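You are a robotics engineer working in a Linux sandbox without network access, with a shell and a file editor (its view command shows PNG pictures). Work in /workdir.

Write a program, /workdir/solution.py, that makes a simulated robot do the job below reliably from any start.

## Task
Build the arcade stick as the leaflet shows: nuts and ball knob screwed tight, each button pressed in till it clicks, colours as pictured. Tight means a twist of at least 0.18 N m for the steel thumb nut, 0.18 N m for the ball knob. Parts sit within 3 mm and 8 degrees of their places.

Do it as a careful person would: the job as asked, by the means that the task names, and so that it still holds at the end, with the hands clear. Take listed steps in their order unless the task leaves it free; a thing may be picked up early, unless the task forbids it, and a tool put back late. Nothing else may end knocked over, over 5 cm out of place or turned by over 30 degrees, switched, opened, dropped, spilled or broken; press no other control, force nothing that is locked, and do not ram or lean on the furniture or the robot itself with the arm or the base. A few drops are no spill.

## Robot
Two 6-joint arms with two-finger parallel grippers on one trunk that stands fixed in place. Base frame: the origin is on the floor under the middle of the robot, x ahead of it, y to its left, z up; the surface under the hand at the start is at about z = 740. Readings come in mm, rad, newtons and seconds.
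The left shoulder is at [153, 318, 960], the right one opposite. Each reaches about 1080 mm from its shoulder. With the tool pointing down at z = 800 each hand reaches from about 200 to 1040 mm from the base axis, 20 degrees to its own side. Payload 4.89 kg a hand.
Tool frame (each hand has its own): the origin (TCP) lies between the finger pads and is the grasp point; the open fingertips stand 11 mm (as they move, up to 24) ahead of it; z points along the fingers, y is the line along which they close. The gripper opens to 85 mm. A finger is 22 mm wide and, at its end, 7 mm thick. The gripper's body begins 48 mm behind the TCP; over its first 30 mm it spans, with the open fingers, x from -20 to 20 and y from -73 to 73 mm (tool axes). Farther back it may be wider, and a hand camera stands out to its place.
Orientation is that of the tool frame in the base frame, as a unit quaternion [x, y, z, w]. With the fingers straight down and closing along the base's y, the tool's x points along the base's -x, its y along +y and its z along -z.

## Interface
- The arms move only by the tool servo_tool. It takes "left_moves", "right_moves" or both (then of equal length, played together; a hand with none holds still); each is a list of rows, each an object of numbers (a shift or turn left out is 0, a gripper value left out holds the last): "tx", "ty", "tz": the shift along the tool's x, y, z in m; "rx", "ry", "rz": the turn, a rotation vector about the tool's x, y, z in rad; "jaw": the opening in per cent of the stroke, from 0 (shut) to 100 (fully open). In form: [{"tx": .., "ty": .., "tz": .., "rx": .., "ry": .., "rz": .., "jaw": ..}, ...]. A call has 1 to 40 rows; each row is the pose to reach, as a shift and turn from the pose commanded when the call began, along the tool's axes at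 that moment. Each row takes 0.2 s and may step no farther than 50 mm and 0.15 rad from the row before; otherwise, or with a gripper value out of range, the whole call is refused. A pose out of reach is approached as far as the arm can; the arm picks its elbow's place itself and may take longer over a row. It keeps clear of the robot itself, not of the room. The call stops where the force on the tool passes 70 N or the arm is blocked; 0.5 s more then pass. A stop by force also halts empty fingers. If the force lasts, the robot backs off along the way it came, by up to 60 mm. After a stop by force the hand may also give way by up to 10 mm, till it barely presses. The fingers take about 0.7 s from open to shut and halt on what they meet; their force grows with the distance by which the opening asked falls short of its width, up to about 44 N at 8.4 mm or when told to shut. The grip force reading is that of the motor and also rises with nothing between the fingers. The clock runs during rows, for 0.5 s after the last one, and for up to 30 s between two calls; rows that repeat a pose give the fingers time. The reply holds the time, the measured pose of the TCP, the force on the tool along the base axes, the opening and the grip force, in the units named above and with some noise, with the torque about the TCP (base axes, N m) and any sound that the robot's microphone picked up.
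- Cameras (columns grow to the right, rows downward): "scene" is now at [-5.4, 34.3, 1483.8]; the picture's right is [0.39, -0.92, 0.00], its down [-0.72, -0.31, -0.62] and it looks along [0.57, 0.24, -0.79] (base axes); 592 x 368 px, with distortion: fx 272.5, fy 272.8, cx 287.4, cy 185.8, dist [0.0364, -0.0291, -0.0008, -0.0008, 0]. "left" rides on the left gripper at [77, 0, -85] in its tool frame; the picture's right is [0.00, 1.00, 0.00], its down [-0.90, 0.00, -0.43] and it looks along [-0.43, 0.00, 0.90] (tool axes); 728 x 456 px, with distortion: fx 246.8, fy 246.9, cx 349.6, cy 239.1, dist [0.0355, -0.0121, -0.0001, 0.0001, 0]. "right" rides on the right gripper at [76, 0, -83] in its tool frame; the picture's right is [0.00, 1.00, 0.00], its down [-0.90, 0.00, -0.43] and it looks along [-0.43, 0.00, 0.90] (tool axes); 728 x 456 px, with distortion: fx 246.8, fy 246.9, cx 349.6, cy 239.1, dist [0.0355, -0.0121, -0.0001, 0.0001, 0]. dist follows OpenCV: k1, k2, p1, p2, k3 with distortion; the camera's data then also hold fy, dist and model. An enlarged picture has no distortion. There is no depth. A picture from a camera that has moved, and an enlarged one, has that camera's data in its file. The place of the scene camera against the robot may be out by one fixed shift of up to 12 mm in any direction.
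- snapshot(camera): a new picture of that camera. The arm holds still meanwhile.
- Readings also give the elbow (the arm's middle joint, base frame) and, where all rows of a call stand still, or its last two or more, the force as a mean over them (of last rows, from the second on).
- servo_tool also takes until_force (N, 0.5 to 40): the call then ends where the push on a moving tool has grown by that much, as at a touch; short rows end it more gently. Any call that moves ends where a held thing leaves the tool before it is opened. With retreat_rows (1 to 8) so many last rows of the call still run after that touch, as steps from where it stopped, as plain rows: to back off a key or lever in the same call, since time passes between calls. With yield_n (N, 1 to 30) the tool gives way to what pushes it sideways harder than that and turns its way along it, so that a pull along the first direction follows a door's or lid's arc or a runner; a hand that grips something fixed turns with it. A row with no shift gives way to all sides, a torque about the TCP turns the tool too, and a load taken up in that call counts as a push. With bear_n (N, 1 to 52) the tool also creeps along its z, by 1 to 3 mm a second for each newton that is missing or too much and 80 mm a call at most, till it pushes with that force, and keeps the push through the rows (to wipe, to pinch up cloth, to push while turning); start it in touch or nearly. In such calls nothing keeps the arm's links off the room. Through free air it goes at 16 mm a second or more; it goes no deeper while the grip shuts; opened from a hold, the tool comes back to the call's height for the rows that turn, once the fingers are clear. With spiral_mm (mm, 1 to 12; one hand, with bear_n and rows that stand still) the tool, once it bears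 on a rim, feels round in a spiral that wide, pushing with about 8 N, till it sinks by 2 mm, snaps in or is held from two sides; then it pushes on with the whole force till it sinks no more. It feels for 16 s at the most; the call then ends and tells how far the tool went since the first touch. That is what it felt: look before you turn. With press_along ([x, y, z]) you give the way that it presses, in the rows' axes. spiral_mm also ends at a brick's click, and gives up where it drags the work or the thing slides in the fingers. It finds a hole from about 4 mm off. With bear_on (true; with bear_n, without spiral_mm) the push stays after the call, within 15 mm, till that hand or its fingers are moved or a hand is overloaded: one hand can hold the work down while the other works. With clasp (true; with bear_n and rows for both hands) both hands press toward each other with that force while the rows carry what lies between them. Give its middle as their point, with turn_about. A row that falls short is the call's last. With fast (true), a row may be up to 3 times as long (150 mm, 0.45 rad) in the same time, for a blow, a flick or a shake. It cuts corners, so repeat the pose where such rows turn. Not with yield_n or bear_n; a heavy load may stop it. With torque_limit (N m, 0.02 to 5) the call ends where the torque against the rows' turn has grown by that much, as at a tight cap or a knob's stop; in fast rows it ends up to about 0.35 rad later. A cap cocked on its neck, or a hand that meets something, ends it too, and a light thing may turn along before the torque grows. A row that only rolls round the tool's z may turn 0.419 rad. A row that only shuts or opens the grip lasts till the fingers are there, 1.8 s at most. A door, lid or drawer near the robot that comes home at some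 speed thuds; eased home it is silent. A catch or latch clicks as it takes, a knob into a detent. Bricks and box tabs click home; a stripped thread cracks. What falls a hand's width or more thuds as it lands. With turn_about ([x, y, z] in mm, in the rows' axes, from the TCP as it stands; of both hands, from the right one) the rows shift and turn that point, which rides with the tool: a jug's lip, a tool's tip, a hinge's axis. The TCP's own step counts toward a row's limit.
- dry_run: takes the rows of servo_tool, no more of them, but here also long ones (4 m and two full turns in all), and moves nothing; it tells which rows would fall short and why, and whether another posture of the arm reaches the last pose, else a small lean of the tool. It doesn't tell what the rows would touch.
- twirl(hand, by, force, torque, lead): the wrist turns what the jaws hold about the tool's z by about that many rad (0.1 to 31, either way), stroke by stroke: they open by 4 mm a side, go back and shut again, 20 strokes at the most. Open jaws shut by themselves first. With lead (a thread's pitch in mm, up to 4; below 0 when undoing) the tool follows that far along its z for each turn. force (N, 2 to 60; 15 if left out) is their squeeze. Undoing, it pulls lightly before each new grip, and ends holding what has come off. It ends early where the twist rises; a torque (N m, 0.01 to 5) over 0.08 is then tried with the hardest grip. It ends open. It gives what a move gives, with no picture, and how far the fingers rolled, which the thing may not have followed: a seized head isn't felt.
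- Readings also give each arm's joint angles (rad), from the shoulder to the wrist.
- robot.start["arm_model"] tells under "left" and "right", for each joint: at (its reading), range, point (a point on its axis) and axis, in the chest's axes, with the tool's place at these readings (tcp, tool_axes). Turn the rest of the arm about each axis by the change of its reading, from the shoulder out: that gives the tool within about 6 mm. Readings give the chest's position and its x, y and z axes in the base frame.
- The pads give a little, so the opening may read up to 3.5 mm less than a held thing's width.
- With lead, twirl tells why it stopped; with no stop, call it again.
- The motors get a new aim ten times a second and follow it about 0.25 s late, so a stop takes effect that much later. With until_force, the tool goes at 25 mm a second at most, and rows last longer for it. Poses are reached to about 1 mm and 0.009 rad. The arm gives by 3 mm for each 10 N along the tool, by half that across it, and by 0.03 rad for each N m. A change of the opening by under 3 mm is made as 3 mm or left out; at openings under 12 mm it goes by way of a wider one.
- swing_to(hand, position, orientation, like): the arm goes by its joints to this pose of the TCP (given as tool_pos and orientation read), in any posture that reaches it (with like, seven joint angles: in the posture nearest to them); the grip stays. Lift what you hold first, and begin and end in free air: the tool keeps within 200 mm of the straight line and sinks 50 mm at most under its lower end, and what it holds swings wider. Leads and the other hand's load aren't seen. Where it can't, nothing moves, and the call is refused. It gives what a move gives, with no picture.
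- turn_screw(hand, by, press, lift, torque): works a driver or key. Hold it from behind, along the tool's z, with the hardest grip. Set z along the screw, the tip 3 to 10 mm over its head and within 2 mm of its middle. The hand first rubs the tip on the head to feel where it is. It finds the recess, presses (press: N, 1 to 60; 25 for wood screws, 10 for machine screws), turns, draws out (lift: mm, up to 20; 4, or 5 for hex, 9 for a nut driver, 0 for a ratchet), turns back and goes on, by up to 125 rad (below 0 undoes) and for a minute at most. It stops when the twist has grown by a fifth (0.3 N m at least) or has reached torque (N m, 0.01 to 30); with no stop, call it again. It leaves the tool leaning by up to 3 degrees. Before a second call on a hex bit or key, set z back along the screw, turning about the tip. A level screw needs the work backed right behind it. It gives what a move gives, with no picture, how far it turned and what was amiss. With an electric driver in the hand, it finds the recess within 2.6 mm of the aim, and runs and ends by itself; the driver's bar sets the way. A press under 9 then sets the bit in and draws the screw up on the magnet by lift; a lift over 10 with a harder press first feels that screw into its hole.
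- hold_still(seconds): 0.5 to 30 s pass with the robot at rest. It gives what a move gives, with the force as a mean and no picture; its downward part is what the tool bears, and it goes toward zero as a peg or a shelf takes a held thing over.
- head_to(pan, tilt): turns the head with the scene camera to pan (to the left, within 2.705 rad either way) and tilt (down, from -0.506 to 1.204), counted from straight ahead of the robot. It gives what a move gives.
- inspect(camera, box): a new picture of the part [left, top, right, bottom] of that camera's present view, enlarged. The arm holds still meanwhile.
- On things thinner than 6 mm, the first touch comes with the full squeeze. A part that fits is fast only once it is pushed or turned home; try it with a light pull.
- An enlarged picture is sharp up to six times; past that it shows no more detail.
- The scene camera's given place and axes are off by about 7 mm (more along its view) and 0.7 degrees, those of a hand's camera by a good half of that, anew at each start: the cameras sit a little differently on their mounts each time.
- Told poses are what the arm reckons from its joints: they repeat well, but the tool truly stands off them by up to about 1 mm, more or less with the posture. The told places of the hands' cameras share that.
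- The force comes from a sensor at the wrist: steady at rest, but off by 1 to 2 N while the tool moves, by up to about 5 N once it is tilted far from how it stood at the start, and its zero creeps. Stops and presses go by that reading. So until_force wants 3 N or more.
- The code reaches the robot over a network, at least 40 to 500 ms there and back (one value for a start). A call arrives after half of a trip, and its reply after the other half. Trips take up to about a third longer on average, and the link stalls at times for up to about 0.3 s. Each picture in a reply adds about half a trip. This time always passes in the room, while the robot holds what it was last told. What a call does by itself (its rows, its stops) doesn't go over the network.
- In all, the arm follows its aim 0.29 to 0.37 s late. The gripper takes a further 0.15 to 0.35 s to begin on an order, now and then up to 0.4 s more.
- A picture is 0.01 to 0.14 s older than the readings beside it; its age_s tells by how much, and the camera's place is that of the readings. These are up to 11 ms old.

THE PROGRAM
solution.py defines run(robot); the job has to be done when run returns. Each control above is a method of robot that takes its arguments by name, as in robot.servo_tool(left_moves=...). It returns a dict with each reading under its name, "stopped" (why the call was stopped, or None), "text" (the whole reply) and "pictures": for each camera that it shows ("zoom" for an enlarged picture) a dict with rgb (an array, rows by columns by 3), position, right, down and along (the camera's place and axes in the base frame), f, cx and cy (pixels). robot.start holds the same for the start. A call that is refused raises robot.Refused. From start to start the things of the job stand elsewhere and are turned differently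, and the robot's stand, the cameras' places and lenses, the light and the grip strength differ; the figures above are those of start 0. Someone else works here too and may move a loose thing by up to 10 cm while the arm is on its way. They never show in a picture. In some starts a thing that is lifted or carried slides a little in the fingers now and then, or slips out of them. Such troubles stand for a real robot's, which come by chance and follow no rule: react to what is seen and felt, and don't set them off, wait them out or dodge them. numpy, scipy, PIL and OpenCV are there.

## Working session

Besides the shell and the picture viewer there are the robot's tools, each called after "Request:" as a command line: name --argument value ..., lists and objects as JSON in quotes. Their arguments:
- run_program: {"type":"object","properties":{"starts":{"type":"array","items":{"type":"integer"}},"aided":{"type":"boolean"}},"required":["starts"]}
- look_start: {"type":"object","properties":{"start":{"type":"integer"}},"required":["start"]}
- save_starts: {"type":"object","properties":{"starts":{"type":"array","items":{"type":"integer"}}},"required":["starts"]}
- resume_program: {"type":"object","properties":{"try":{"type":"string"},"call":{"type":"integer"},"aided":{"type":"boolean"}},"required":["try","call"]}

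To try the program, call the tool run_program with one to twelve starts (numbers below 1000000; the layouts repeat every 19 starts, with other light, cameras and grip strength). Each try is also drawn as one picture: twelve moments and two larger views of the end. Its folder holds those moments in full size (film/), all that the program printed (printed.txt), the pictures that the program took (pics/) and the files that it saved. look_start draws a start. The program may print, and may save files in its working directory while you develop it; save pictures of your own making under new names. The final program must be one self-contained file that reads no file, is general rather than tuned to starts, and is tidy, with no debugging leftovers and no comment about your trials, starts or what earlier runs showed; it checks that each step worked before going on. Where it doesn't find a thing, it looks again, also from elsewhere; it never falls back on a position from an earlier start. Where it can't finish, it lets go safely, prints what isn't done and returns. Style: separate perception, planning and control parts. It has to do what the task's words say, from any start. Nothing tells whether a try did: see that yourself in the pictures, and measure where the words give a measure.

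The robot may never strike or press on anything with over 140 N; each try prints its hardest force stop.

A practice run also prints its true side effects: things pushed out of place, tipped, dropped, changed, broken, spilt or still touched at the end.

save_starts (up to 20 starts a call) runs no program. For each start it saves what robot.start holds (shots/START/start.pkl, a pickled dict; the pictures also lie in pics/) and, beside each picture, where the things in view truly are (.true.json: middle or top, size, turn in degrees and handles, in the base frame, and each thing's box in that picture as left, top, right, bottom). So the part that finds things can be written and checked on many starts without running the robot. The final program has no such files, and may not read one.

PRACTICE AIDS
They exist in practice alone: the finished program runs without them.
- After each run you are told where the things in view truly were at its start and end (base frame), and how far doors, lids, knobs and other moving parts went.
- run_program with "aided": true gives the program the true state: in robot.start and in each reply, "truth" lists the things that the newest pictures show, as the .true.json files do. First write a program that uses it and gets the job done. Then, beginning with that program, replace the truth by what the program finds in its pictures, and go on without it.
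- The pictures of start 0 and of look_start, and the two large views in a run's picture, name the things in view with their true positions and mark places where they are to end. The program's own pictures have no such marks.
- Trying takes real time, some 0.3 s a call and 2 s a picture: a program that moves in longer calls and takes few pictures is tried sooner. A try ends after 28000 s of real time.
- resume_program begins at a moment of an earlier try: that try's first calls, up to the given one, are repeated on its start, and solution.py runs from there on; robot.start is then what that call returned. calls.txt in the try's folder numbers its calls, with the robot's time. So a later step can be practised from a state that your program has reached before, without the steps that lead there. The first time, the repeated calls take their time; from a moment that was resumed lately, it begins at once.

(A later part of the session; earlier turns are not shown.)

View /workdir/tmp/a.png

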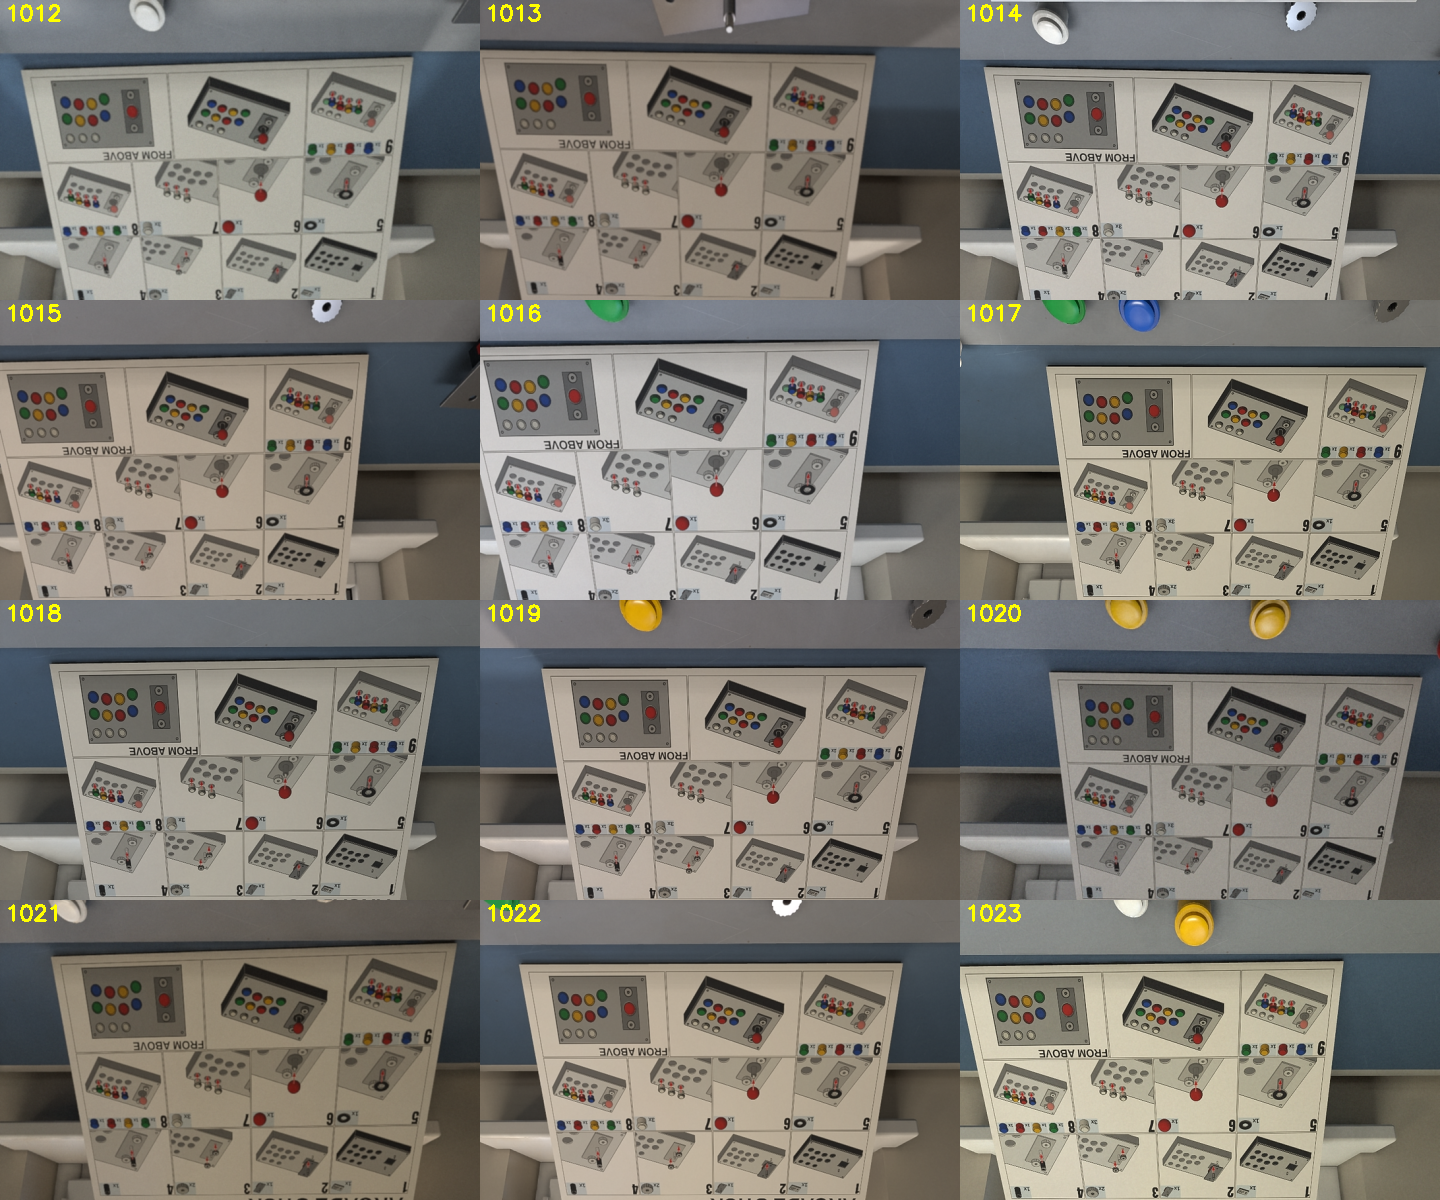

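View /workdir/tmp/b.png

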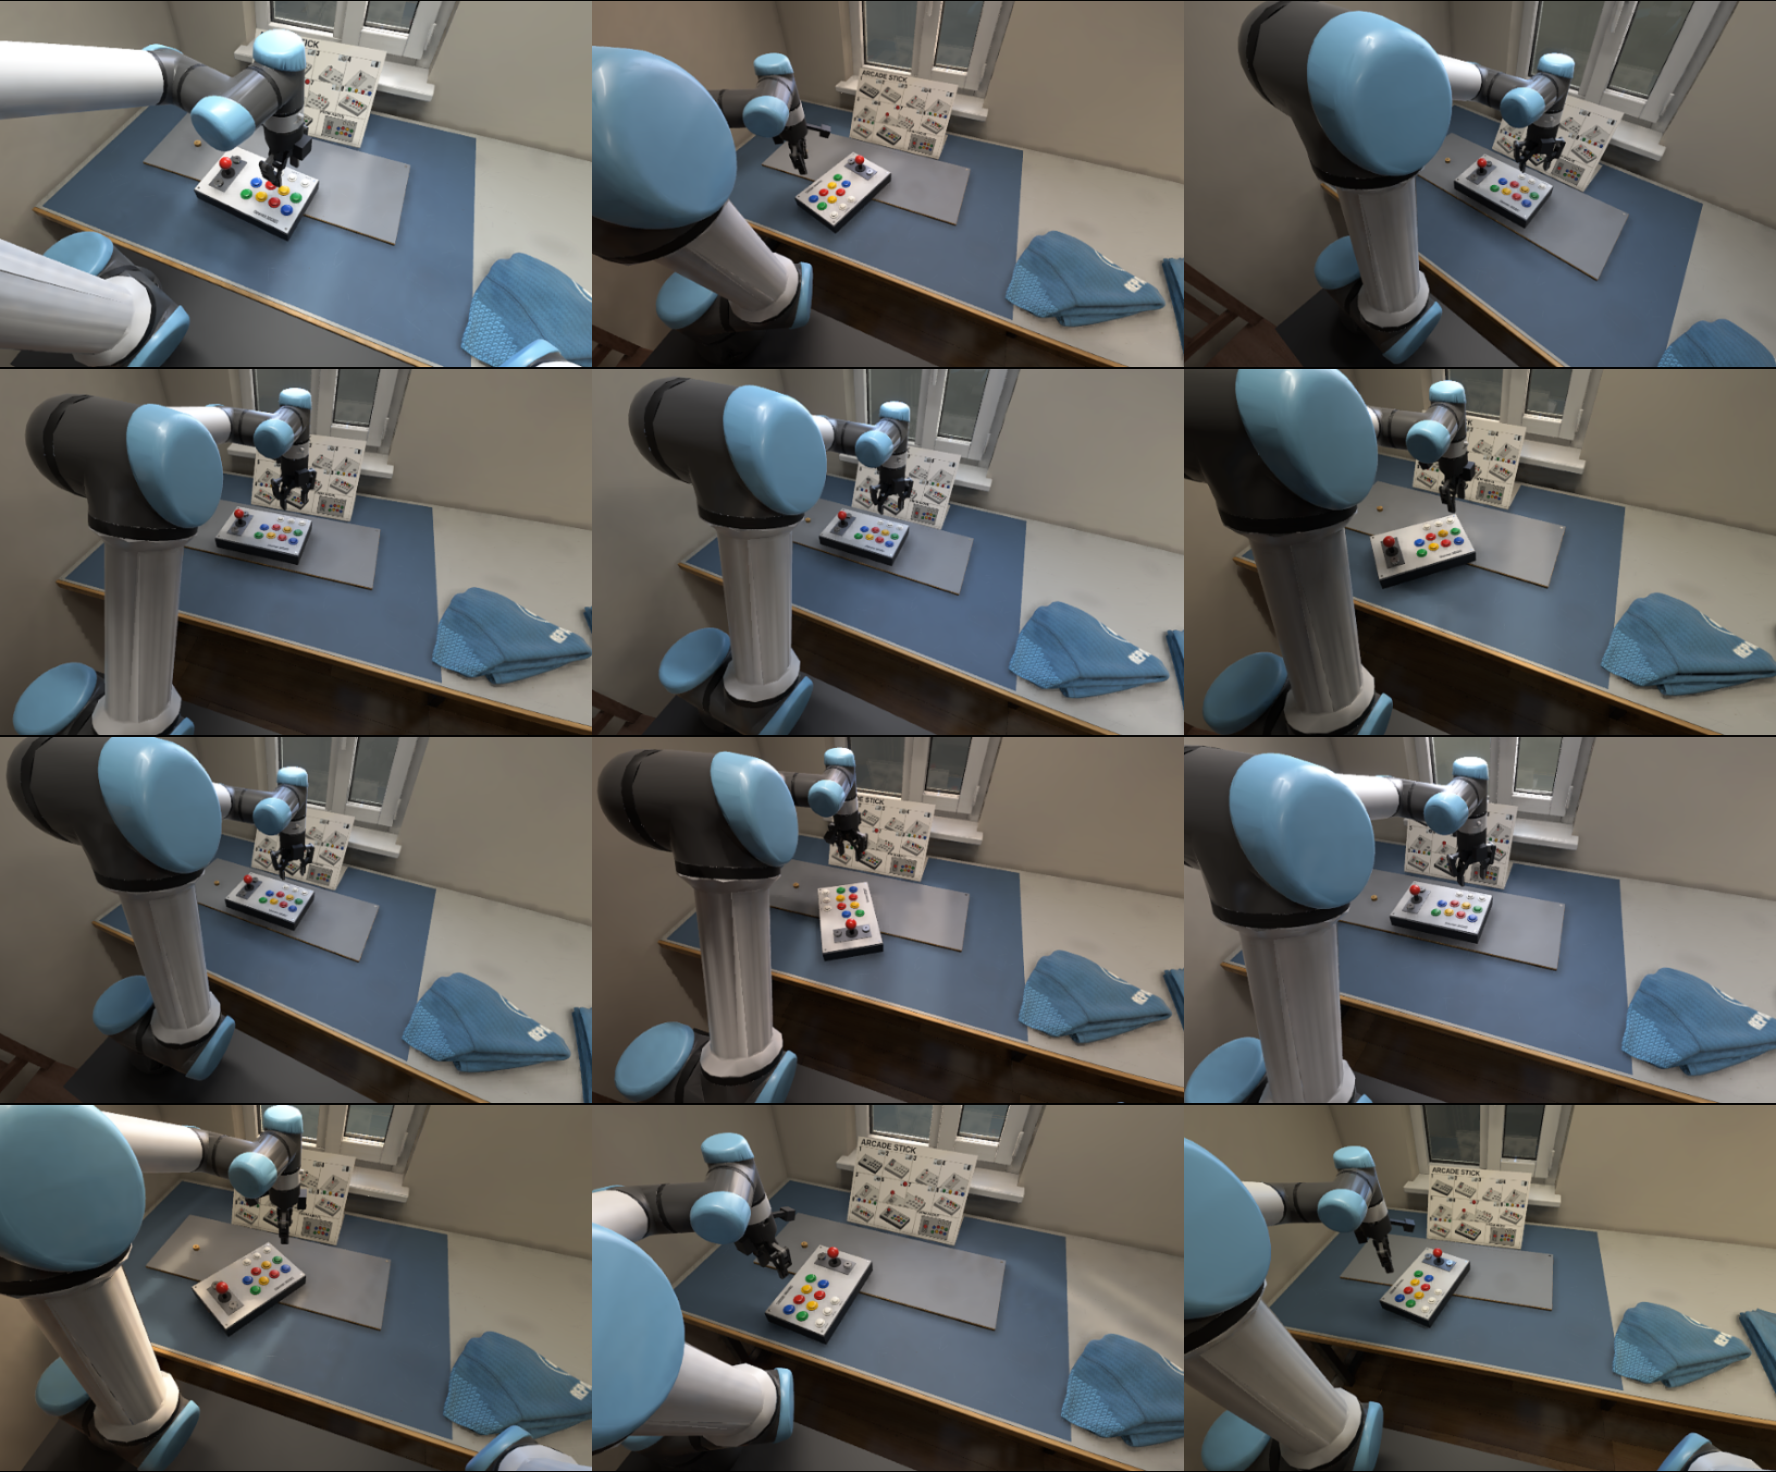

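Request:
run_program --starts '[1024,1025,1026,1027,1028,1029,1030,1031,1032,1033,1034,1035]' --aided false

```text
start 1024: the program ran to its end; ended at 1298 s after 521 calls; force stops 0; side effects: none; picture: runs/023_start1024/film.png
truly, at the start (base frame, mm): arcade stick case middle [524.0, 411.0, 781.0], turned -99.0 degrees; lever unit middle [788.0, 825.0, 776.0], turned -9.0 degrees; shaft sleeve middle [703.0, 781.0, 767.0], turned -179.0 degrees; dust washer middle [671.0, 669.0, 765.0], turned -90.0 degrees; steel thumb nut middle [823.0, 737.0, 759.0], turned 37.0 degrees; steel thumb nut middle [724.0, 527.0, 759.0], turned -177.0 degrees; ball knob middle [588.0, 843.0, 756.0], turned 172.0 degrees; blue arcade button middle [492.0, 81.0, 754.0], turned 73.0 degrees; red arcade button middle [755.0, 465.0, 766.0], turned -20.0 degrees; yellow arcade button middle [707.0, 177.0, 766.0], turned -111.0 degrees; green arcade button middle [685.0, 288.0, 766.0], turned -137.0 degrees; green arcade button middle [523.0, -5.0, 754.0], turned 126.0 degrees; yellow arcade button middle [638.0, 152.0, 766.0], turned -111.0 degrees; red arcade button middle [865.0, 39.0, 754.0], turned -38.0 degrees; blue arcade button middle [800.0, -21.0, 754.0], turned -116.0 degrees; small white button middle [567.0, 52.0, 766.0], turned 166.0 degrees
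truly, at the end (base frame, mm): arcade stick case middle [523.0, 412.0, 781.0], turned -99.0 degrees; lever unit middle [531.0, 504.0, 806.0], turned 81.0 degrees; dust washer middle [531.0, 504.0, 803.0], turned -120.0 degrees; steel thumb nut middle [576.0, 496.0, 813.0], turned 91.0 degrees; steel thumb nut middle [485.0, 511.0, 805.0], turned -165.0 degrees; ball knob middle [528.0, 504.0, 847.0], turned -140.0 degrees; blue arcade button middle [527.0, 415.0, 792.0], turned 117.0 degrees; red arcade button middle [532.0, 373.0, 793.0], turned -17.0 degrees; yellow arcade button middle [487.0, 384.0, 789.0], turned -82.0 degrees; green arcade button middle [513.0, 293.0, 792.0], turned -135.0 degrees; green arcade button middle [482.0, 426.0, 789.0], turned -158.0 degrees; yellow arcade button middle [525.0, 332.0, 793.0], turned -112.0 degrees; red arcade button middle [481.0, 343.0, 789.0], turned 23.0 degrees; blue arcade button middle [468.0, 304.0, 788.0], turned -132.0 degrees; small white button middle [568.0, 284.0, 797.0], turned -176.0 degrees; small white button middle [575.0, 324.0, 797.0], turned 23.0 degrees
white button: it is not as it was seen
The arcade stick is built.

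start 1025: the program ran to its end; ended at 1434 s after 495 calls; force stops 0; side effects: none; picture: runs/023_start1025/film.png
truly, at the start (base frame, mm): arcade stick case middle [589.0, 505.0, 782.0], turned -177.0 degrees; lever unit middle [731.0, 699.0, 788.0], turned -90.0 degrees; shaft sleeve middle [778.0, 826.0, 767.0], turned -19.0 degrees; dust washer middle [671.0, 769.0, 765.0], turned -90.0 degrees; steel thumb nut middle [528.0, 731.0, 747.0], turned 18.0 degrees; steel thumb nut middle [662.0, 838.0, 759.0], turned -30.0 degrees; ball knob middle [509.0, 635.0, 756.0], turned 119.0 degrees; blue arcade button middle [549.0, 123.0, 766.0], turned 8.0 degrees; red arcade button middle [686.0, 61.0, 754.0], turned -103.0 degrees; yellow arcade button middle [571.0, 305.0, 766.0], turned -47.0 degrees; green arcade button middle [610.0, 49.0, 754.0], turned -4.0 degrees; green arcade button middle [791.0, 59.0, 754.0], turned -90.0 degrees; yellow arcade button middle [701.0, 251.0, 766.0], turned -176.0 degrees; red arcade button middle [509.0, 136.0, 754.0], turned -111.0 degrees; blue arcade button middle [728.0, 177.0, 766.0], turned 15.0 degrees; small white button middle [524.0, 239.0, 754.0], turned -138.0 degrees
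truly, at the end (base frame, mm): arcade stick case middle [590.0, 506.0, 782.0], turned -177.0 degrees; lever unit middle [681.0, 515.0, 809.0], turned 2.0 degrees; shaft sleeve middle [681.0, 515.0, 820.0], turned -38.0 degrees; dust washer middle [681.0, 516.0, 807.0], turned -89.0 degrees; steel thumb nut middle [679.0, 561.0, 813.0], turned 28.0 degrees; steel thumb nut middle [683.0, 469.0, 813.0], turned -126.0 degrees; ball knob middle [680.0, 515.0, 851.0], turned 13.0 degrees; blue arcade button middle [594.0, 502.0, 794.0], turned 51.0 degrees; red arcade button middle [515.0, 532.0, 792.0], turned 13.0 degrees; yellow arcade button middle [513.0, 486.0, 792.0], turned -47.0 degrees; green arcade button middle [472.0, 490.0, 791.0], turned -19.0 degrees; green arcade button middle [596.0, 548.0, 794.0], turned -101.0 degrees; yellow arcade button middle [556.0, 534.0, 793.0], turned 169.0 degrees; red arcade button middle [554.0, 488.0, 793.0], turned -67.0 degrees; blue arcade button middle [473.0, 536.0, 791.0], turned 19.0 degrees; small white button middle [474.0, 434.0, 791.0], turned -108.0 degrees
The arcade stick is built.

start 1026: the program ran to its end; ended at 1555 s after 574 calls; force stops 0; side effects: none; picture: runs/023_start1026/film.png
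truly, at the start (base frame, mm): arcade stick case middle [464.0, 452.0, 780.0], turned 12.0 degrees; lever unit middle [450.0, 671.0, 776.0], turned 89.0 degrees; shaft sleeve middle [747.0, 717.0, 767.0], turned 20.0 degrees; dust washer middle [607.0, 669.0, 765.0], turned -90.0 degrees; steel thumb nut middle [692.0, 789.0, 759.0], turned -143.0 degrees; steel thumb nut middle [519.0, 619.0, 759.0], turned 94.0 degrees; ball knob middle [730.0, 534.0, 768.0], turned 36.0 degrees; blue arcade button middle [646.0, 35.0, 766.0], turned 79.0 degrees; red arcade button middle [615.0, -30.0, 754.0], turned -8.0 degrees; yellow arcade button middle [633.0, 186.0, 766.0], turned 159.0 degrees; green arcade button middle [568.0, 195.0, 766.0], turned 117.0 degrees; green arcade button middle [519.0, -42.0, 754.0], turned -141.0 degrees; yellow arcade button middle [714.0, 115.0, 766.0], turned -11.0 degrees; red arcade button middle [707.0, 50.0, 766.0], turned 140.0 degrees; blue arcade button middle [458.0, 58.0, 756.0], turned -54.0 degrees; small white button middle [484.0, 196.0, 766.0], turned -96.0 degrees
truly, at the end (base frame, mm): arcade stick case middle [464.0, 453.0, 780.0], turned 12.0 degrees; lever unit middle [373.0, 429.0, 801.0], turned 12.0 degrees; shaft sleeve middle [373.0, 429.0, 811.0], turned -142.0 degrees; dust washer middle [373.0, 429.0, 798.0], turned -105.0 degrees; steel thumb nut middle [364.0, 474.0, 804.0], turned -52.0 degrees; steel thumb nut middle [383.0, 384.0, 805.0], turned 15.0 degrees; ball knob middle [371.0, 429.0, 842.0], turned 16.0 degrees; blue arcade button middle [459.0, 456.0, 792.0], turned 127.0 degrees; red arcade button middle [542.0, 439.0, 796.0], turned 144.0 degrees; yellow arcade button middle [536.0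, 485.0, 796.0], turned 173.0 degrees; green arcade button middle [578.0, 487.0, 798.0], turned 147.0 degrees; green arcade button middle [464.0, 410.0, 792.0], turned 173.0 degrees; yellow arcade button middle [502.0, 430.0, 794.0], turned -25.0 degrees; red arcade button middle [496.0, 476.0, 794.0], turned -178.0 degrees; blue arcade button middle [583.0, 441.0, 798.0], turned 67.0 degrees; small white button middle [486.0, 525.0, 793.0], turned -24.0 degrees
lever unit: it is not as it was seen
shaft sleeve: it has left the fingers
white button: stopped in row 2 (left hand): the held thing left the tool; the commanded pose is now the measured one
The arcade stick is built.

start 1027: the program ran to its end; ended at 1390 s after 525 calls; force stops 0; side effects: none; picture: runs/023_start1027/film.png
truly, at the start (base frame, mm): arcade stick case middle [574.0, 374.0, 782.0], turned 23.0 degrees; lever unit middle [774.0, 690.0, 788.0], turned -60.0 degrees; shaft sleeve middle [544.0, 571.0, 767.0], turned -97.0 degrees; dust washer middle [671.0, 619.0, 765.0], turned -90.0 degrees; steel thumb nut middle [555.0, 664.0, 759.0], turned -51.0 degrees; steel thumb nut middle [510.0, 614.0, 747.0], turned 69.0 degrees; ball knob middle [662.0, 788.0, 756.0], turned -155.0 degrees; blue arcade button middle [614.0, 120.0, 766.0], turned 167.0 degrees; red arcade button middle [834.0, -80.0, 754.0], turned 60.0 degrees; yellow arcade button middle [787.0, 168.0, 766.0], turned -59.0 degrees; green arcade button middle [506.0, -60.0, 754.0], turned -95.0 degrees; green arcade button middle [788.0, 247.0, 766.0], turned 42.0 degrees; yellow arcade button middle [590.0, -87.0, 754.0], turned 86.0 degrees; red arcade button middle [681.0, 157.0, 766.0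], turned -47.0 degrees; blue arcade button middle [509.0, 6.0, 756.0], turned -77.0 degrees; small white button middle [834.0, 69.0, 766.0], turned -110.0 degrees
truly, at the end (base frame, mm): arcade stick case middle [573.0, 375.0, 782.0], turned 23.0 degrees; lever unit middle [489.0, 335.0, 804.0], turned -158.0 degrees; shaft sleeve middle [488.0, 335.0, 815.0], turned 174.0 degrees; dust washer middle [489.0, 334.0, 802.0], turned -90.0 degrees; steel thumb nut middle [471.0, 377.0, 807.0], turned -147.0 degrees; steel thumb nut middle [507.0, 292.0, 808.0], turned -38.0 degrees; ball knob middle [487.0, 335.0, 846.0], turned -3.0 degrees; blue arcade button middle [567.0, 377.0, 794.0], turned -164.0 degrees; red arcade button middle [652.0, 375.0, 797.0], turned -147.0 degrees; yellow arcade button middle [639.0, 419.0, 796.0], turned -88.0 degrees; green arcade button middle [581.0, 333.0, 794.0], turned -160.0 degrees; green arcade button middle [679.0, 429.0, 798.0], turned 39.0 degrees; yellow arcade button middle [615.0, 359.0, 795.0], turned 69.0 degrees; red arcade button middle [601.0, 403.0, 795.0], turned -39.0 degrees; blue arcade button middle [693.0, 385.0, 798.0], turned -36.0 degrees; small white button middle [619.0, 465.0, 795.0], turned -93.0 degrees
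ball knob: stopped in row 2 (left hand): the held thing left the tool; the commanded pose is now the measured one
The arcade stick is built.

start 1028: the program ran to its end; ended at 1552 s after 535 calls; force stops 0; side effects: none; picture: runs/023_start1028/film.png
truly, at the start (base frame, mm): arcade stick case middle [611.0, 394.0, 785.0], turned -90.0 degrees; lever unit middle [753.0, 716.0, 788.0], turned 4.0 degrees; shaft sleeve middle [633.0, 804.0, 755.0], turned 82.0 degrees; dust washer middle [621.0, 669.0, 765.0], turned -90.0 degrees; steel thumb nut middle [480.0, 533.0, 752.0], turned -57.0 degrees; steel thumb nut middle [583.0, 773.0, 759.0], turned -99.0 degrees; ball knob middle [498.0, 729.0, 768.0], turned 37.0 degrees; blue arcade button middle [594.0, 69.0, 766.0], turned 165.0 degrees; red arcade button middle [451.0, 319.0, 754.0], turned -10.0 degrees; yellow arcade button middle [740.0, -40.0, 754.0], turned 6.0 degrees; green arcade button middle [519.0, 104.0, 766.0], turned -119.0 degrees; green arcade button middle [731.0, 516.0, 766.0], turned -159.0 degrees; yellow arcade button middle [468.0, 121.0, 754.0], turned -17.0 degrees; red arcade button middle [528.0, 213.0, 766.0], turned -88.0 degrees; blue arcade button middle [474.0, -17.0, 754.0], turned 129.0 degrees; small white button middle [586.0, 180.0, 766.0], turned -95.0 degrees
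truly, at the end (base frame, mm): arcade stick case middle [612.0, 394.0, 785.0], turned -90.0 degrees; lever unit middle [607.0, 486.0, 810.0], turned 90.0 degrees; shaft sleeve middle [607.0, 486.0, 821.0], turned -127.0 degrees; dust washer middle [606.0, 486.0, 807.0], turned -74.0 degrees; steel thumb nut middle [561.0, 486.0, 813.0], turned 11.0 degrees; steel thumb nut middle [653.0, 486.0, 813.0], turned -16.0 degrees; ball knob middle [607.0, 486.0, 852.0], turned -55.0 degrees; blue arcade button middle [616.0, 398.0, 797.0], turned -163.0 degrees; red arcade button middle [582.0, 320.0, 797.0], turned 125.0 degrees; yellow arcade button middle [582.0, 361.0, 797.0], turned 19.0 degrees; green arcade button middle [622.0, 275.0, 797.0], turned -101.0 degrees; green arcade button middle [570.0, 402.0, 797.0], turned -7.0 degrees; yellow arcade button middle [628.0, 316.0, 797.0], turned -77.0 degrees; red arcade button middle [628.0, 357.0, 797.0], turned -71.0 degrees; blue arcade button middle [576.0, 279.0, 797.0], turned 113.0 degrees; small white button middle [678.0, 275.0, 797.0], turned -92.0 degrees
thumb nut: it is not as it was seen
The arcade stick is built.

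start 1029: the program ran to its end; ended at 1343 s after 493 calls; force stops 0; side effects: none; picture: runs/023_start1029/film.png
truly, at the start (base frame, mm): arcade stick case middle [571.0, 387.0, 782.0], turned 9.0 degrees; lever unit middle [745.0, 657.0, 788.0], turned -156.0 degrees; shaft sleeve middle [527.0, 603.0, 755.0], turned -116.0 degrees; dust washer middle [671.0, 669.0, 765.0], turned -90.0 degrees; steel thumb nut middle [745.0, 822.0, 747.0], turned 113.0 degrees; steel thumb nut middle [525.0, 702.0, 747.0], turned -145.0 degrees; ball knob middle [618.0, 543.0, 768.0], turned -99.0 degrees; blue arcade button middle [711.0, 97.0, 766.0], turned -104.0 degrees; red arcade button middle [593.0, 65.0, 766.0], turned 173.0 degrees; yellow arcade button middle [869.0, 108.0, 754.0], turned 55.0 degrees; green arcade button middle [660.0, -37.0, 754.0], turned 155.0 degrees; green arcade button middle [776.0, 161.0, 766.0], turned 106.0 degrees; yellow arcade button middle [526.0, 219.0, 754.0], turned -108.0 degrees; red arcade button middle [816.0, -56.0, 754.0], turned -19.0 degrees; blue arcade button middle [776.0, 57.0, 766.0], turned 24.0 degrees; small white button middle [794.0, 489.0, 766.0], turned 84.0 degrees
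truly, at the end (base frame, mm): arcade stick case middle [569.0, 387.0, 782.0], turned 8.0 degrees; lever unit middle [477.0, 369.0, 804.0], turned 8.0 degrees; shaft sleeve middle [477.0, 369.0, 815.0], turned -25.0 degrees; dust washer middle [478.0, 369.0, 802.0], turned -136.0 degrees; steel thumb nut middle [471.0, 414.0, 807.0], turned 14.0 degrees; steel thumb nut middle [484.0, 323.0, 808.0], turned 165.0 degrees; ball knob middle [476.0, 369.0, 846.0], turned -75.0 degrees; blue arcade button middle [564.0, 390.0, 793.0], turned -72.0 degrees; red arcade button middle [603.0, 408.0, 794.0], turned -160.0 degrees; yellow arcade button middle [605.0, 362.0, 795.0], turned 86.0 degrees; green arcade button middle [567.0, 344.0, 793.0], turned 96.0 degrees; green arcade button middle [684.0, 414.0, 797.0], turned 121.0 degrees; yellow arcade button middle [643.0, 414.0, 796.0], turned -121.0 degrees; red arcade button middle [646.0, 368.0, 796.0], turned -1.0 degrees; blue arcade button middle [687.0, 368.0, 797.0], turned -171.0 degrees; small white button middle [636.0, 464.0, 795.0], turned 71.0 degrees
The arcade stick is built.

start 1030: the program ran to its end; ended at 1582 s after 675 calls; force stops 0; side effects: none; picture: runs/023_start1030/film.png
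truly, at the start (base frame, mm): arcade stick case middle [561.0, 494.0, 785.0], turned -90.0 degrees; lever unit middle [631.0, 699.0, 788.0], turned -90.0 degrees; shaft sleeve middle [397.0, 737.0, 755.0], turned -7.0 degrees; dust washer middle [571.0, 769.0, 765.0], turned -90.0 degrees; steel thumb nut middle [493.0, 787.0, 759.0], turned 103.0 degrees; steel thumb nut middle [411.0, 516.0, 747.0], turned -128.0 degrees; ball knob middle [688.0, 568.0, 768.0], turned 66.0 degrees; blue arcade button middle [714.0, 142.0, 766.0], turned 5.0 degrees; red arcade button middle [418.0, 453.0, 754.0], turned -87.0 degrees; yellow arcade button middle [444.0, 325.0, 766.0], turned -169.0 degrees; green arcade button middle [733.0, 210.0, 766.0], turned 140.0 degrees; green arcade button middle [425.0, 251.0, 754.0], turned -62.0 degrees; yellow arcade button middle [602.0, 270.0, 766.0], turned -45.0 degrees; red arcade button middle [492.0, 243.0, 766.0], turned -168.0 degrees; blue arcade button middle [421.0, 86.0, 754.0], turned 84.0 degrees; small white button middle [472.0, 153.0, 766.0], turned 116.0 degrees
truly, at the end (base frame, mm): arcade stick case middle [561.0, 494.0, 785.0], turned -90.0 degrees; lever unit middle [557.0, 587.0, 810.0], turned -90.0 degrees; shaft sleeve middle [557.0, 587.0, 821.0], turned 8.0 degrees; dust washer middle [557.0, 587.0, 807.0], turned -75.0 degrees; steel thumb nut middle [602.0, 586.0, 813.0], turned 151.0 degrees; steel thumb nut middle [510.0, 586.0, 813.0], turned -31.0 degrees; ball knob middle [557.0, 587.0, 852.0], turned -37.0 degrees; blue arcade button middle [565.0, 498.0, 797.0], turned 51.0 degrees; red arcade button middle [577.0, 457.0, 797.0], turned -117.0 degrees; yellow arcade button middle [578.0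, 416.0, 797.0], turned -156.0 degrees; green arcade button middle [572.0, 375.0, 797.0], turned 153.0 degrees; green arcade button middle [519.0, 502.0, 797.0], turned -75.0 degrees; yellow arcade button middle [531.0, 461.0, 797.0], turned 60.0 degrees; red arcade button middle [532.0, 420.0, 797.0], turned 161.0 degrees; blue arcade button middle [526.0, 379.0, 797.0], turned 114.0 degrees; small white button middle [627.0, 458.0, 797.0], turned -167.0 degrees
getting ready: the panel was not seen well enough
getting ready: the panel was not seen well enough
ball knob: it is not as it was seen
ball knob: stopped in row 2 (left hand): the held thing left the tool; the commanded pose is now the measured one
The arcade stick is built.

start 1031: the program ran to its end; ended at 1268 s after 491 calls; force stops 0; side effects: none; picture: runs/023_start1031/film.png
truly, at the start (base frame, mm): arcade stick case middle [459.0, 297.0, 782.0], turned -97.0 degrees; lever unit middle [631.0, 499.0, 788.0], turned -90.0 degrees; shaft sleeve middle [656.0, 725.0, 755.0], turned -55.0 degrees; dust washer middle [571.0, 569.0, 765.0], turned -90.0 degrees; steel thumb nut middle [541.0, 708.0, 747.0], turned 112.0 degrees; steel thumb nut middle [670.0, 576.0, 759.0], turned 59.0 degrees; ball knob middle [715.0, 714.0, 756.0], turned -129.0 degrees; blue arcade button middle [396.0, -87.0, 754.0], turned 94.0 degrees; red arcade button middle [474.0, 22.0, 766.0], turned 147.0 degrees; yellow arcade button middle [648.0, 37.0, 766.0], turned -153.0 degrees; green arcade button middle [457.0, 99.0, 766.0], turned -111.0 degrees; green arcade button middle [717.0, 47.0, 766.0], turned 121.0 degrees; yellow arcade button middle [643.0, -22.0, 766.0], turned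 -87.0 degrees; red arcade button middle [634.0, 102.0, 766.0], turned -23.0 degrees; blue arcade button middle [589.0, -142.0, 754.0], turned -14.0 degrees; small white button middle [558.0, 24.0, 766.0], turned -93.0 degrees
truly, at the end (base frame, mm): arcade stick case middle [459.0, 297.0, 782.0], turned -97.0 degrees; lever unit middle [464.0, 389.0, 807.0], turned -97.0 degrees; shaft sleeve middle [463.0, 388.0, 818.0], turned 20.0 degrees; dust washer middle [463.0, 389.0, 805.0], turned -75.0 degrees; steel thumb nut middle [509.0, 383.0, 814.0], turned -134.0 degrees; steel thumb nut middle [418.0, 395.0, 808.0], turned 159.0 degrees; ball knob middle [461.0, 389.0, 849.0], turned 14.0 degrees; blue arcade button middle [463.0, 301.0, 794.0], turned 142.0 degrees; red arcade button middle [470.0, 258.0, 794.0], turned 164.0 degrees; yellow arcade button middle [465.0, 218.0, 794.0], turned -153.0 degrees; green arcade button middle [454.0, 178.0, 793.0], turned -96.0 degrees; green arcade button middle [418.0, 310.0, 791.0], turned 76.0 degrees; yellow arcade button middle [425.0, 268.0, 792.0], turned 33.0 degrees; red arcade button middle [420.0, 227.0, 791.0], turned 5.0 degrees; blue arcade button middle [409.0, 187.0, 791.0], turned -26.0 degrees; small white button middle [514.0, 212.0, 797.0], turned -77.0 degrees
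The arcade stick is built.

start 1032: the program ran to its end; ended at 1400 s after 547 calls; force stops 0; side effects: none; picture: runs/023_start1032/film.png
truly, at the start (base frame, mm): arcade stick case middle [579.0, 401.0, 780.0], turned 163.0 degrees; lever unit middle [823.0, 394.0, 788.0], turned 9.0 degrees; shaft sleeve middle [665.0, 585.0, 767.0], turned -79.0 degrees; dust washer middle [721.0, 669.0, 765.0], turned -90.0 degrees; steel thumb nut middle [835.0, 723.0, 759.0], turned -114.0 degrees; steel thumb nut middle [656.0, 623.0, 759.0], turned -82.0 degrees; ball knob middle [716.0, 827.0, 756.0], turned -24.0 degrees; blue arcade button middle [851.0, 80.0, 766.0], turned 28.0 degrees; red arcade button middle [662.0, 63.0, 766.0], turned 77.0 degrees; yellow arcade button middle [567.0, 164.0, 756.0], turned -98.0 degrees; green arcade button middle [823.0, 201.0, 766.0], turned -101.0 degrees; green arcade button middle [629.0, 159.0, 766.0], turned -67.0 degrees; yellow arcade button middle [789.0, -44.0, 754.0], turned -14.0 degrees; red arcade button middle [678.0, -4.0, 766.0], turned 92.0 degrees; blue arcade button middle [751.0, 75.0, 766.0], turned 97.0 degrees; small white button middle [575.0, 40.0, 753.0], turned 78.0 degrees
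truly, at the end (base frame, mm): arcade stick case middle [578.0, 400.0, 780.0], turned 164.0 degrees; lever unit middle [666.0, 380.0, 810.0], turned -16.0 degrees; shaft sleeve middle [666.0, 380.0, 820.0], turned -119.0 degrees; dust washer middle [667.0, 380.0, 807.0], turned -74.0 degrees; steel thumb nut middle [653.0, 335.0, 813.0], turned -176.0 degrees; steel thumb nut middle [679.0, 424.0, 814.0], turned -44.0 degrees; ball knob middle [664.0, 380.0, 851.0], turned -111.0 degrees; blue arcade button middle [477.0, 467.0, 787.0], turned 41.0 degrees; red arcade button middle [515.0, 450.0, 789.0], turned -146.0 degrees; yellow arcade button middle [554.0, 438.0, 791.0], turned -89.0 degrees; green arcade button middle [597.0, 438.0, 793.0], turned -161.0 degrees; green arcade button middle [460.0, 424.0, 786.0], turned -38.0 degrees; yellow arcade button middle [498.0, 406.0, 788.0], turned 13.0 degrees; red arcade button middle [537.0, 395.0, 790.0], turned 121.0 degrees; blue arcade button middle [580.0, 395.0, 792.0], turned 126.0 degrees; small white button middle [445.0, 370.0, 785.0], turned -169.0 degrees
white button: it has left the fingers
red button: it is not as it was seen
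The arcade stick is built.

start 1033: the program ran to its end; ended at 1287 s after 542 calls; force stops 0; side effects: none; picture: runs/023_start1033/film.png
truly, at the start (base frame, mm): arcade stick case middle [611.0, 394.0, 785.0], turned -90.0 degrees; lever unit middle [765.0, 684.0, 788.0], turned 167.0 degrees; shaft sleeve middle [638.0, 727.0, 767.0], turned 96.0 degrees; dust washer middle [621.0, 669.0, 765.0], turned -90.0 degrees; steel thumb nut middle [738.0, 476.0, 759.0], turned -65.0 degrees; steel thumb nut middle [470.0, 539.0, 747.0], turned -51.0 degrees; ball knob middle [469.0, 722.0, 756.0], turned -157.0 degrees; blue arcade button middle [789.0, 101.0, 766.0], turned -111.0 degrees; red arcade button middle [431.0, 69.0, 754.0], turned 4.0 degrees; yellow arcade button middle [700.0, 30.0, 766.0], turned -70.0 degrees; green arcade button middle [674.0, 191.0, 766.0], turned -33.0 degrees; green arcade button middle [595.0, 57.0, 766.0], turned -116.0 degrees; yellow arcade button middle [515.0, 205.0, 766.0], turned 142.0 degrees; red arcade button middle [456.0, 132.0, 754.0], turned -24.0 degrees; blue arcade button middle [496.0, -40.0, 756.0], turned 0.0 degrees; small white button middle [769.0, 3.0, 766.0], turned -21.0 degrees
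truly, at the end (base frame, mm): arcade stick case middle [612.0, 394.0, 785.0], turned -90.0 degrees; lever unit middle [607.0, 486.0, 810.0], turned -90.0 degrees; shaft sleeve middle [607.0, 486.0, 821.0], turned -117.0 degrees; dust washer middle [608.0, 485.0, 807.0], turned -75.0 degrees; steel thumb nut middle [653.0, 486.0, 813.0], turned -24.0 degrees; steel thumb nut middle [561.0, 486.0, 813.0], turned -126.0 degrees; ball knob middle [607.0, 486.0, 852.0], turned -88.0 degrees; blue arcade button middle [616.0, 398.0, 797.0], turned -82.0 degrees; red arcade button middle [582.0, 320.0, 797.0], turned -15.0 degrees; yellow arcade button middle [582.0, 361.0, 797.0], turned 52.0 degrees; green arcade button middle [622.0, 275.0, 797.0], turned -18.0 degrees; green arcade button middle [570.0, 402.0, 797.0], turned -158.0 degrees; yellow arcade button middle [628.0, 316.0, 797.0], turned 157.0 degrees; red arcade button middle [628.0, 357.0, 797.0], turned 3.0 degrees; blue arcade button middle [576.0, 279.0, 797.0], turned -36.0 degrees; small white button middle [678.0, 275.0, 797.0], turned -5.0 degrees
green button: the fingers did not close on it as they should
The arcade stick is built.

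start 1034: the program ran to its end; ended at 1554 s after 590 calls; force stops 0; side effects: none; picture: runs/023_start1034/film.png
truly, at the start (base frame, mm): arcade stick case middle [761.0, 344.0, 785.0], turned -90.0 degrees; lever unit middle [930.0, 603.0, 788.0], turned -95.0 degrees; shaft sleeve middle [889.0, 761.0, 755.0], turned 75.0 degrees; dust washer middle [771.0, 619.0, 765.0], turned -90.0 degrees; steel thumb nut middle [873.0, 728.0, 759.0], turned -117.0 degrees; steel thumb nut middle [898.0, 419.0, 759.0], turned 125.0 degrees; ball knob middle [777.0, 805.0, 756.0], turned -74.0 degrees; blue arcade button middle [617.0, 91.0, 754.0], turned -119.0 degrees; red arcade button middle [910.0, 45.0, 766.0], turned 151.0 degrees; yellow arcade button middle [671.0, 122.0, 766.0], turned -176.0 degrees; green arcade button middle [867.0, -37.0, 766.0], turned -80.0 degrees; green arcade button middle [613.0, 331.0, 756.0], turned -88.0 degrees; yellow arcade button middle [748.0, -79.0, 754.0], turned -61.0 degrees; red arcade button middle [698.0, 170.0, 766.0], turned -91.0 degrees; blue arcade button middle [616.0, 261.0, 759.0], turned -112.0 degrees; small white button middle [781.0, 179.0, 766.0], turned 175.0 degrees
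truly, at the end (base frame, mm): arcade stick case middle [762.0, 344.0, 785.0], turned -90.0 degrees; lever unit middle [757.0, 436.0, 810.0], turned 91.0 degrees; shaft sleeve middle [757.0, 436.0, 821.0], turned -104.0 degrees; dust washer middle [756.0, 436.0, 807.0], turned -75.0 degrees; steel thumb nut middle [802.0, 436.0, 813.0], turned 16.0 degrees; steel thumb nut middle [710.0, 436.0, 813.0], turned -155.0 degrees; ball knob middle [757.0, 436.0, 852.0], turned -10.0 degrees; blue arcade button middle [766.0, 348.0, 797.0], turned -102.0 degrees; red arcade button middle [732.0, 270.0, 797.0], turned -90.0 degrees; yellow arcade button middle [778.0, 266.0, 797.0], turned -145.0 degrees; green arcade button middle [720.0, 352.0, 797.0], turned -69.0 degrees; green arcade button middle [772.0, 225.0, 797.0], turned -172.0 degrees; yellow arcade button middle [732.0, 311.0, 797.0], turned 73.0 degrees; red arcade button middle [778.0, 307.0, 797.0], turned -76.0 degrees; blue arcade button middle [726.0, 229.0, 797.0], turned 106.0 degrees; small white button middle [828.0, 225.0, 797.0], turned 22.0 degrees
ball knob: it is not as it was seen
green button: it is not as it was seen
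The arcade stick is built.

start 1035: the program ran to its end; ended at 1410 s after 520 calls; force stops 0; side effects: none; picture: runs/023_start1035/film.png
truly, at the start (base frame, mm): arcade stick case middle [711.0, 394.0, 785.0], turned -90.0 degrees; lever unit middle [564.0, 371.0, 776.0], turned 8.0 degrees; shaft sleeve middle [634.0, 630.0, 767.0], turned -119.0 degrees; dust washer middle [721.0, 669.0, 765.0], turned -90.0 degrees; steel thumb nut middle [876.0, 736.0, 759.0], turned -95.0 degrees; steel thumb nut middle [554.0, 712.0, 747.0], turned 92.0 degrees; ball knob middle [826.0, 700.0, 768.0], turned -2.0 degrees; blue arcade button middle [568.0, 185.0, 754.0], turned -29.0 degrees; red arcade button middle [569.0, -3.0, 756.0], turned 57.0 degrees; yellow arcade button middle [554.0, 52.0, 754.0], turned -19.0 degrees; green arcade button middle [757.0, -27.0, 754.0], turned -3.0 degrees; green arcade button middle [841.0, 310.0, 766.0], turned -15.0 degrees; yellow arcade button middle [618.0, 115.0, 766.0], turned 2.0 degrees; red arcade button middle [817.0, 33.0, 766.0], turned 60.0 degrees; blue arcade button middle [907.0, 39.0, 754.0], turned -24.0 degrees; small white button middle [727.0, 122.0, 766.0], turned 120.0 degrees
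truly, at the end (base frame, mm): arcade stick case middle [712.0, 394.0, 785.0], turned -90.0 degrees; lever unit middle [707.0, 486.0, 810.0], turned 90.0 degrees; shaft sleeve middle [707.0, 486.0, 821.0], turned 28.0 degrees; dust washer middle [708.0, 486.0, 807.0], turned -75.0 degrees; steel thumb nut middle [661.0, 486.0, 813.0], turned -92.0 degrees; steel thumb nut middle [753.0, 486.0, 813.0], turned 124.0 degrees; ball knob middle [707.0, 486.0, 852.0], turned 175.0 degrees; blue arcade button middle [716.0, 398.0, 797.0], turned -11.0 degrees; red arcade button middle [682.0, 320.0, 797.0], turned -97.0 degrees; yellow arcade button middle [682.0, 361.0, 797.0], turned 72.0 degrees; green arcade button middle [722.0, 275.0, 797.0], turned 10.0 degrees; green arcade button middle [670.0, 402.0, 797.0], turned -140.0 degrees; yellow arcade button middle [728.0, 316.0, 797.0], turned 7.0 degrees; red arcade button middle [728.0, 357.0, 797.0], turned 73.0 degrees; blue arcade button middle [676.0, 279.0, 797.0], turned -161.0 degrees; small white button middle [778.0, 357.0, 797.0], turned 164.0 degrees
The arcade stick is built.
```

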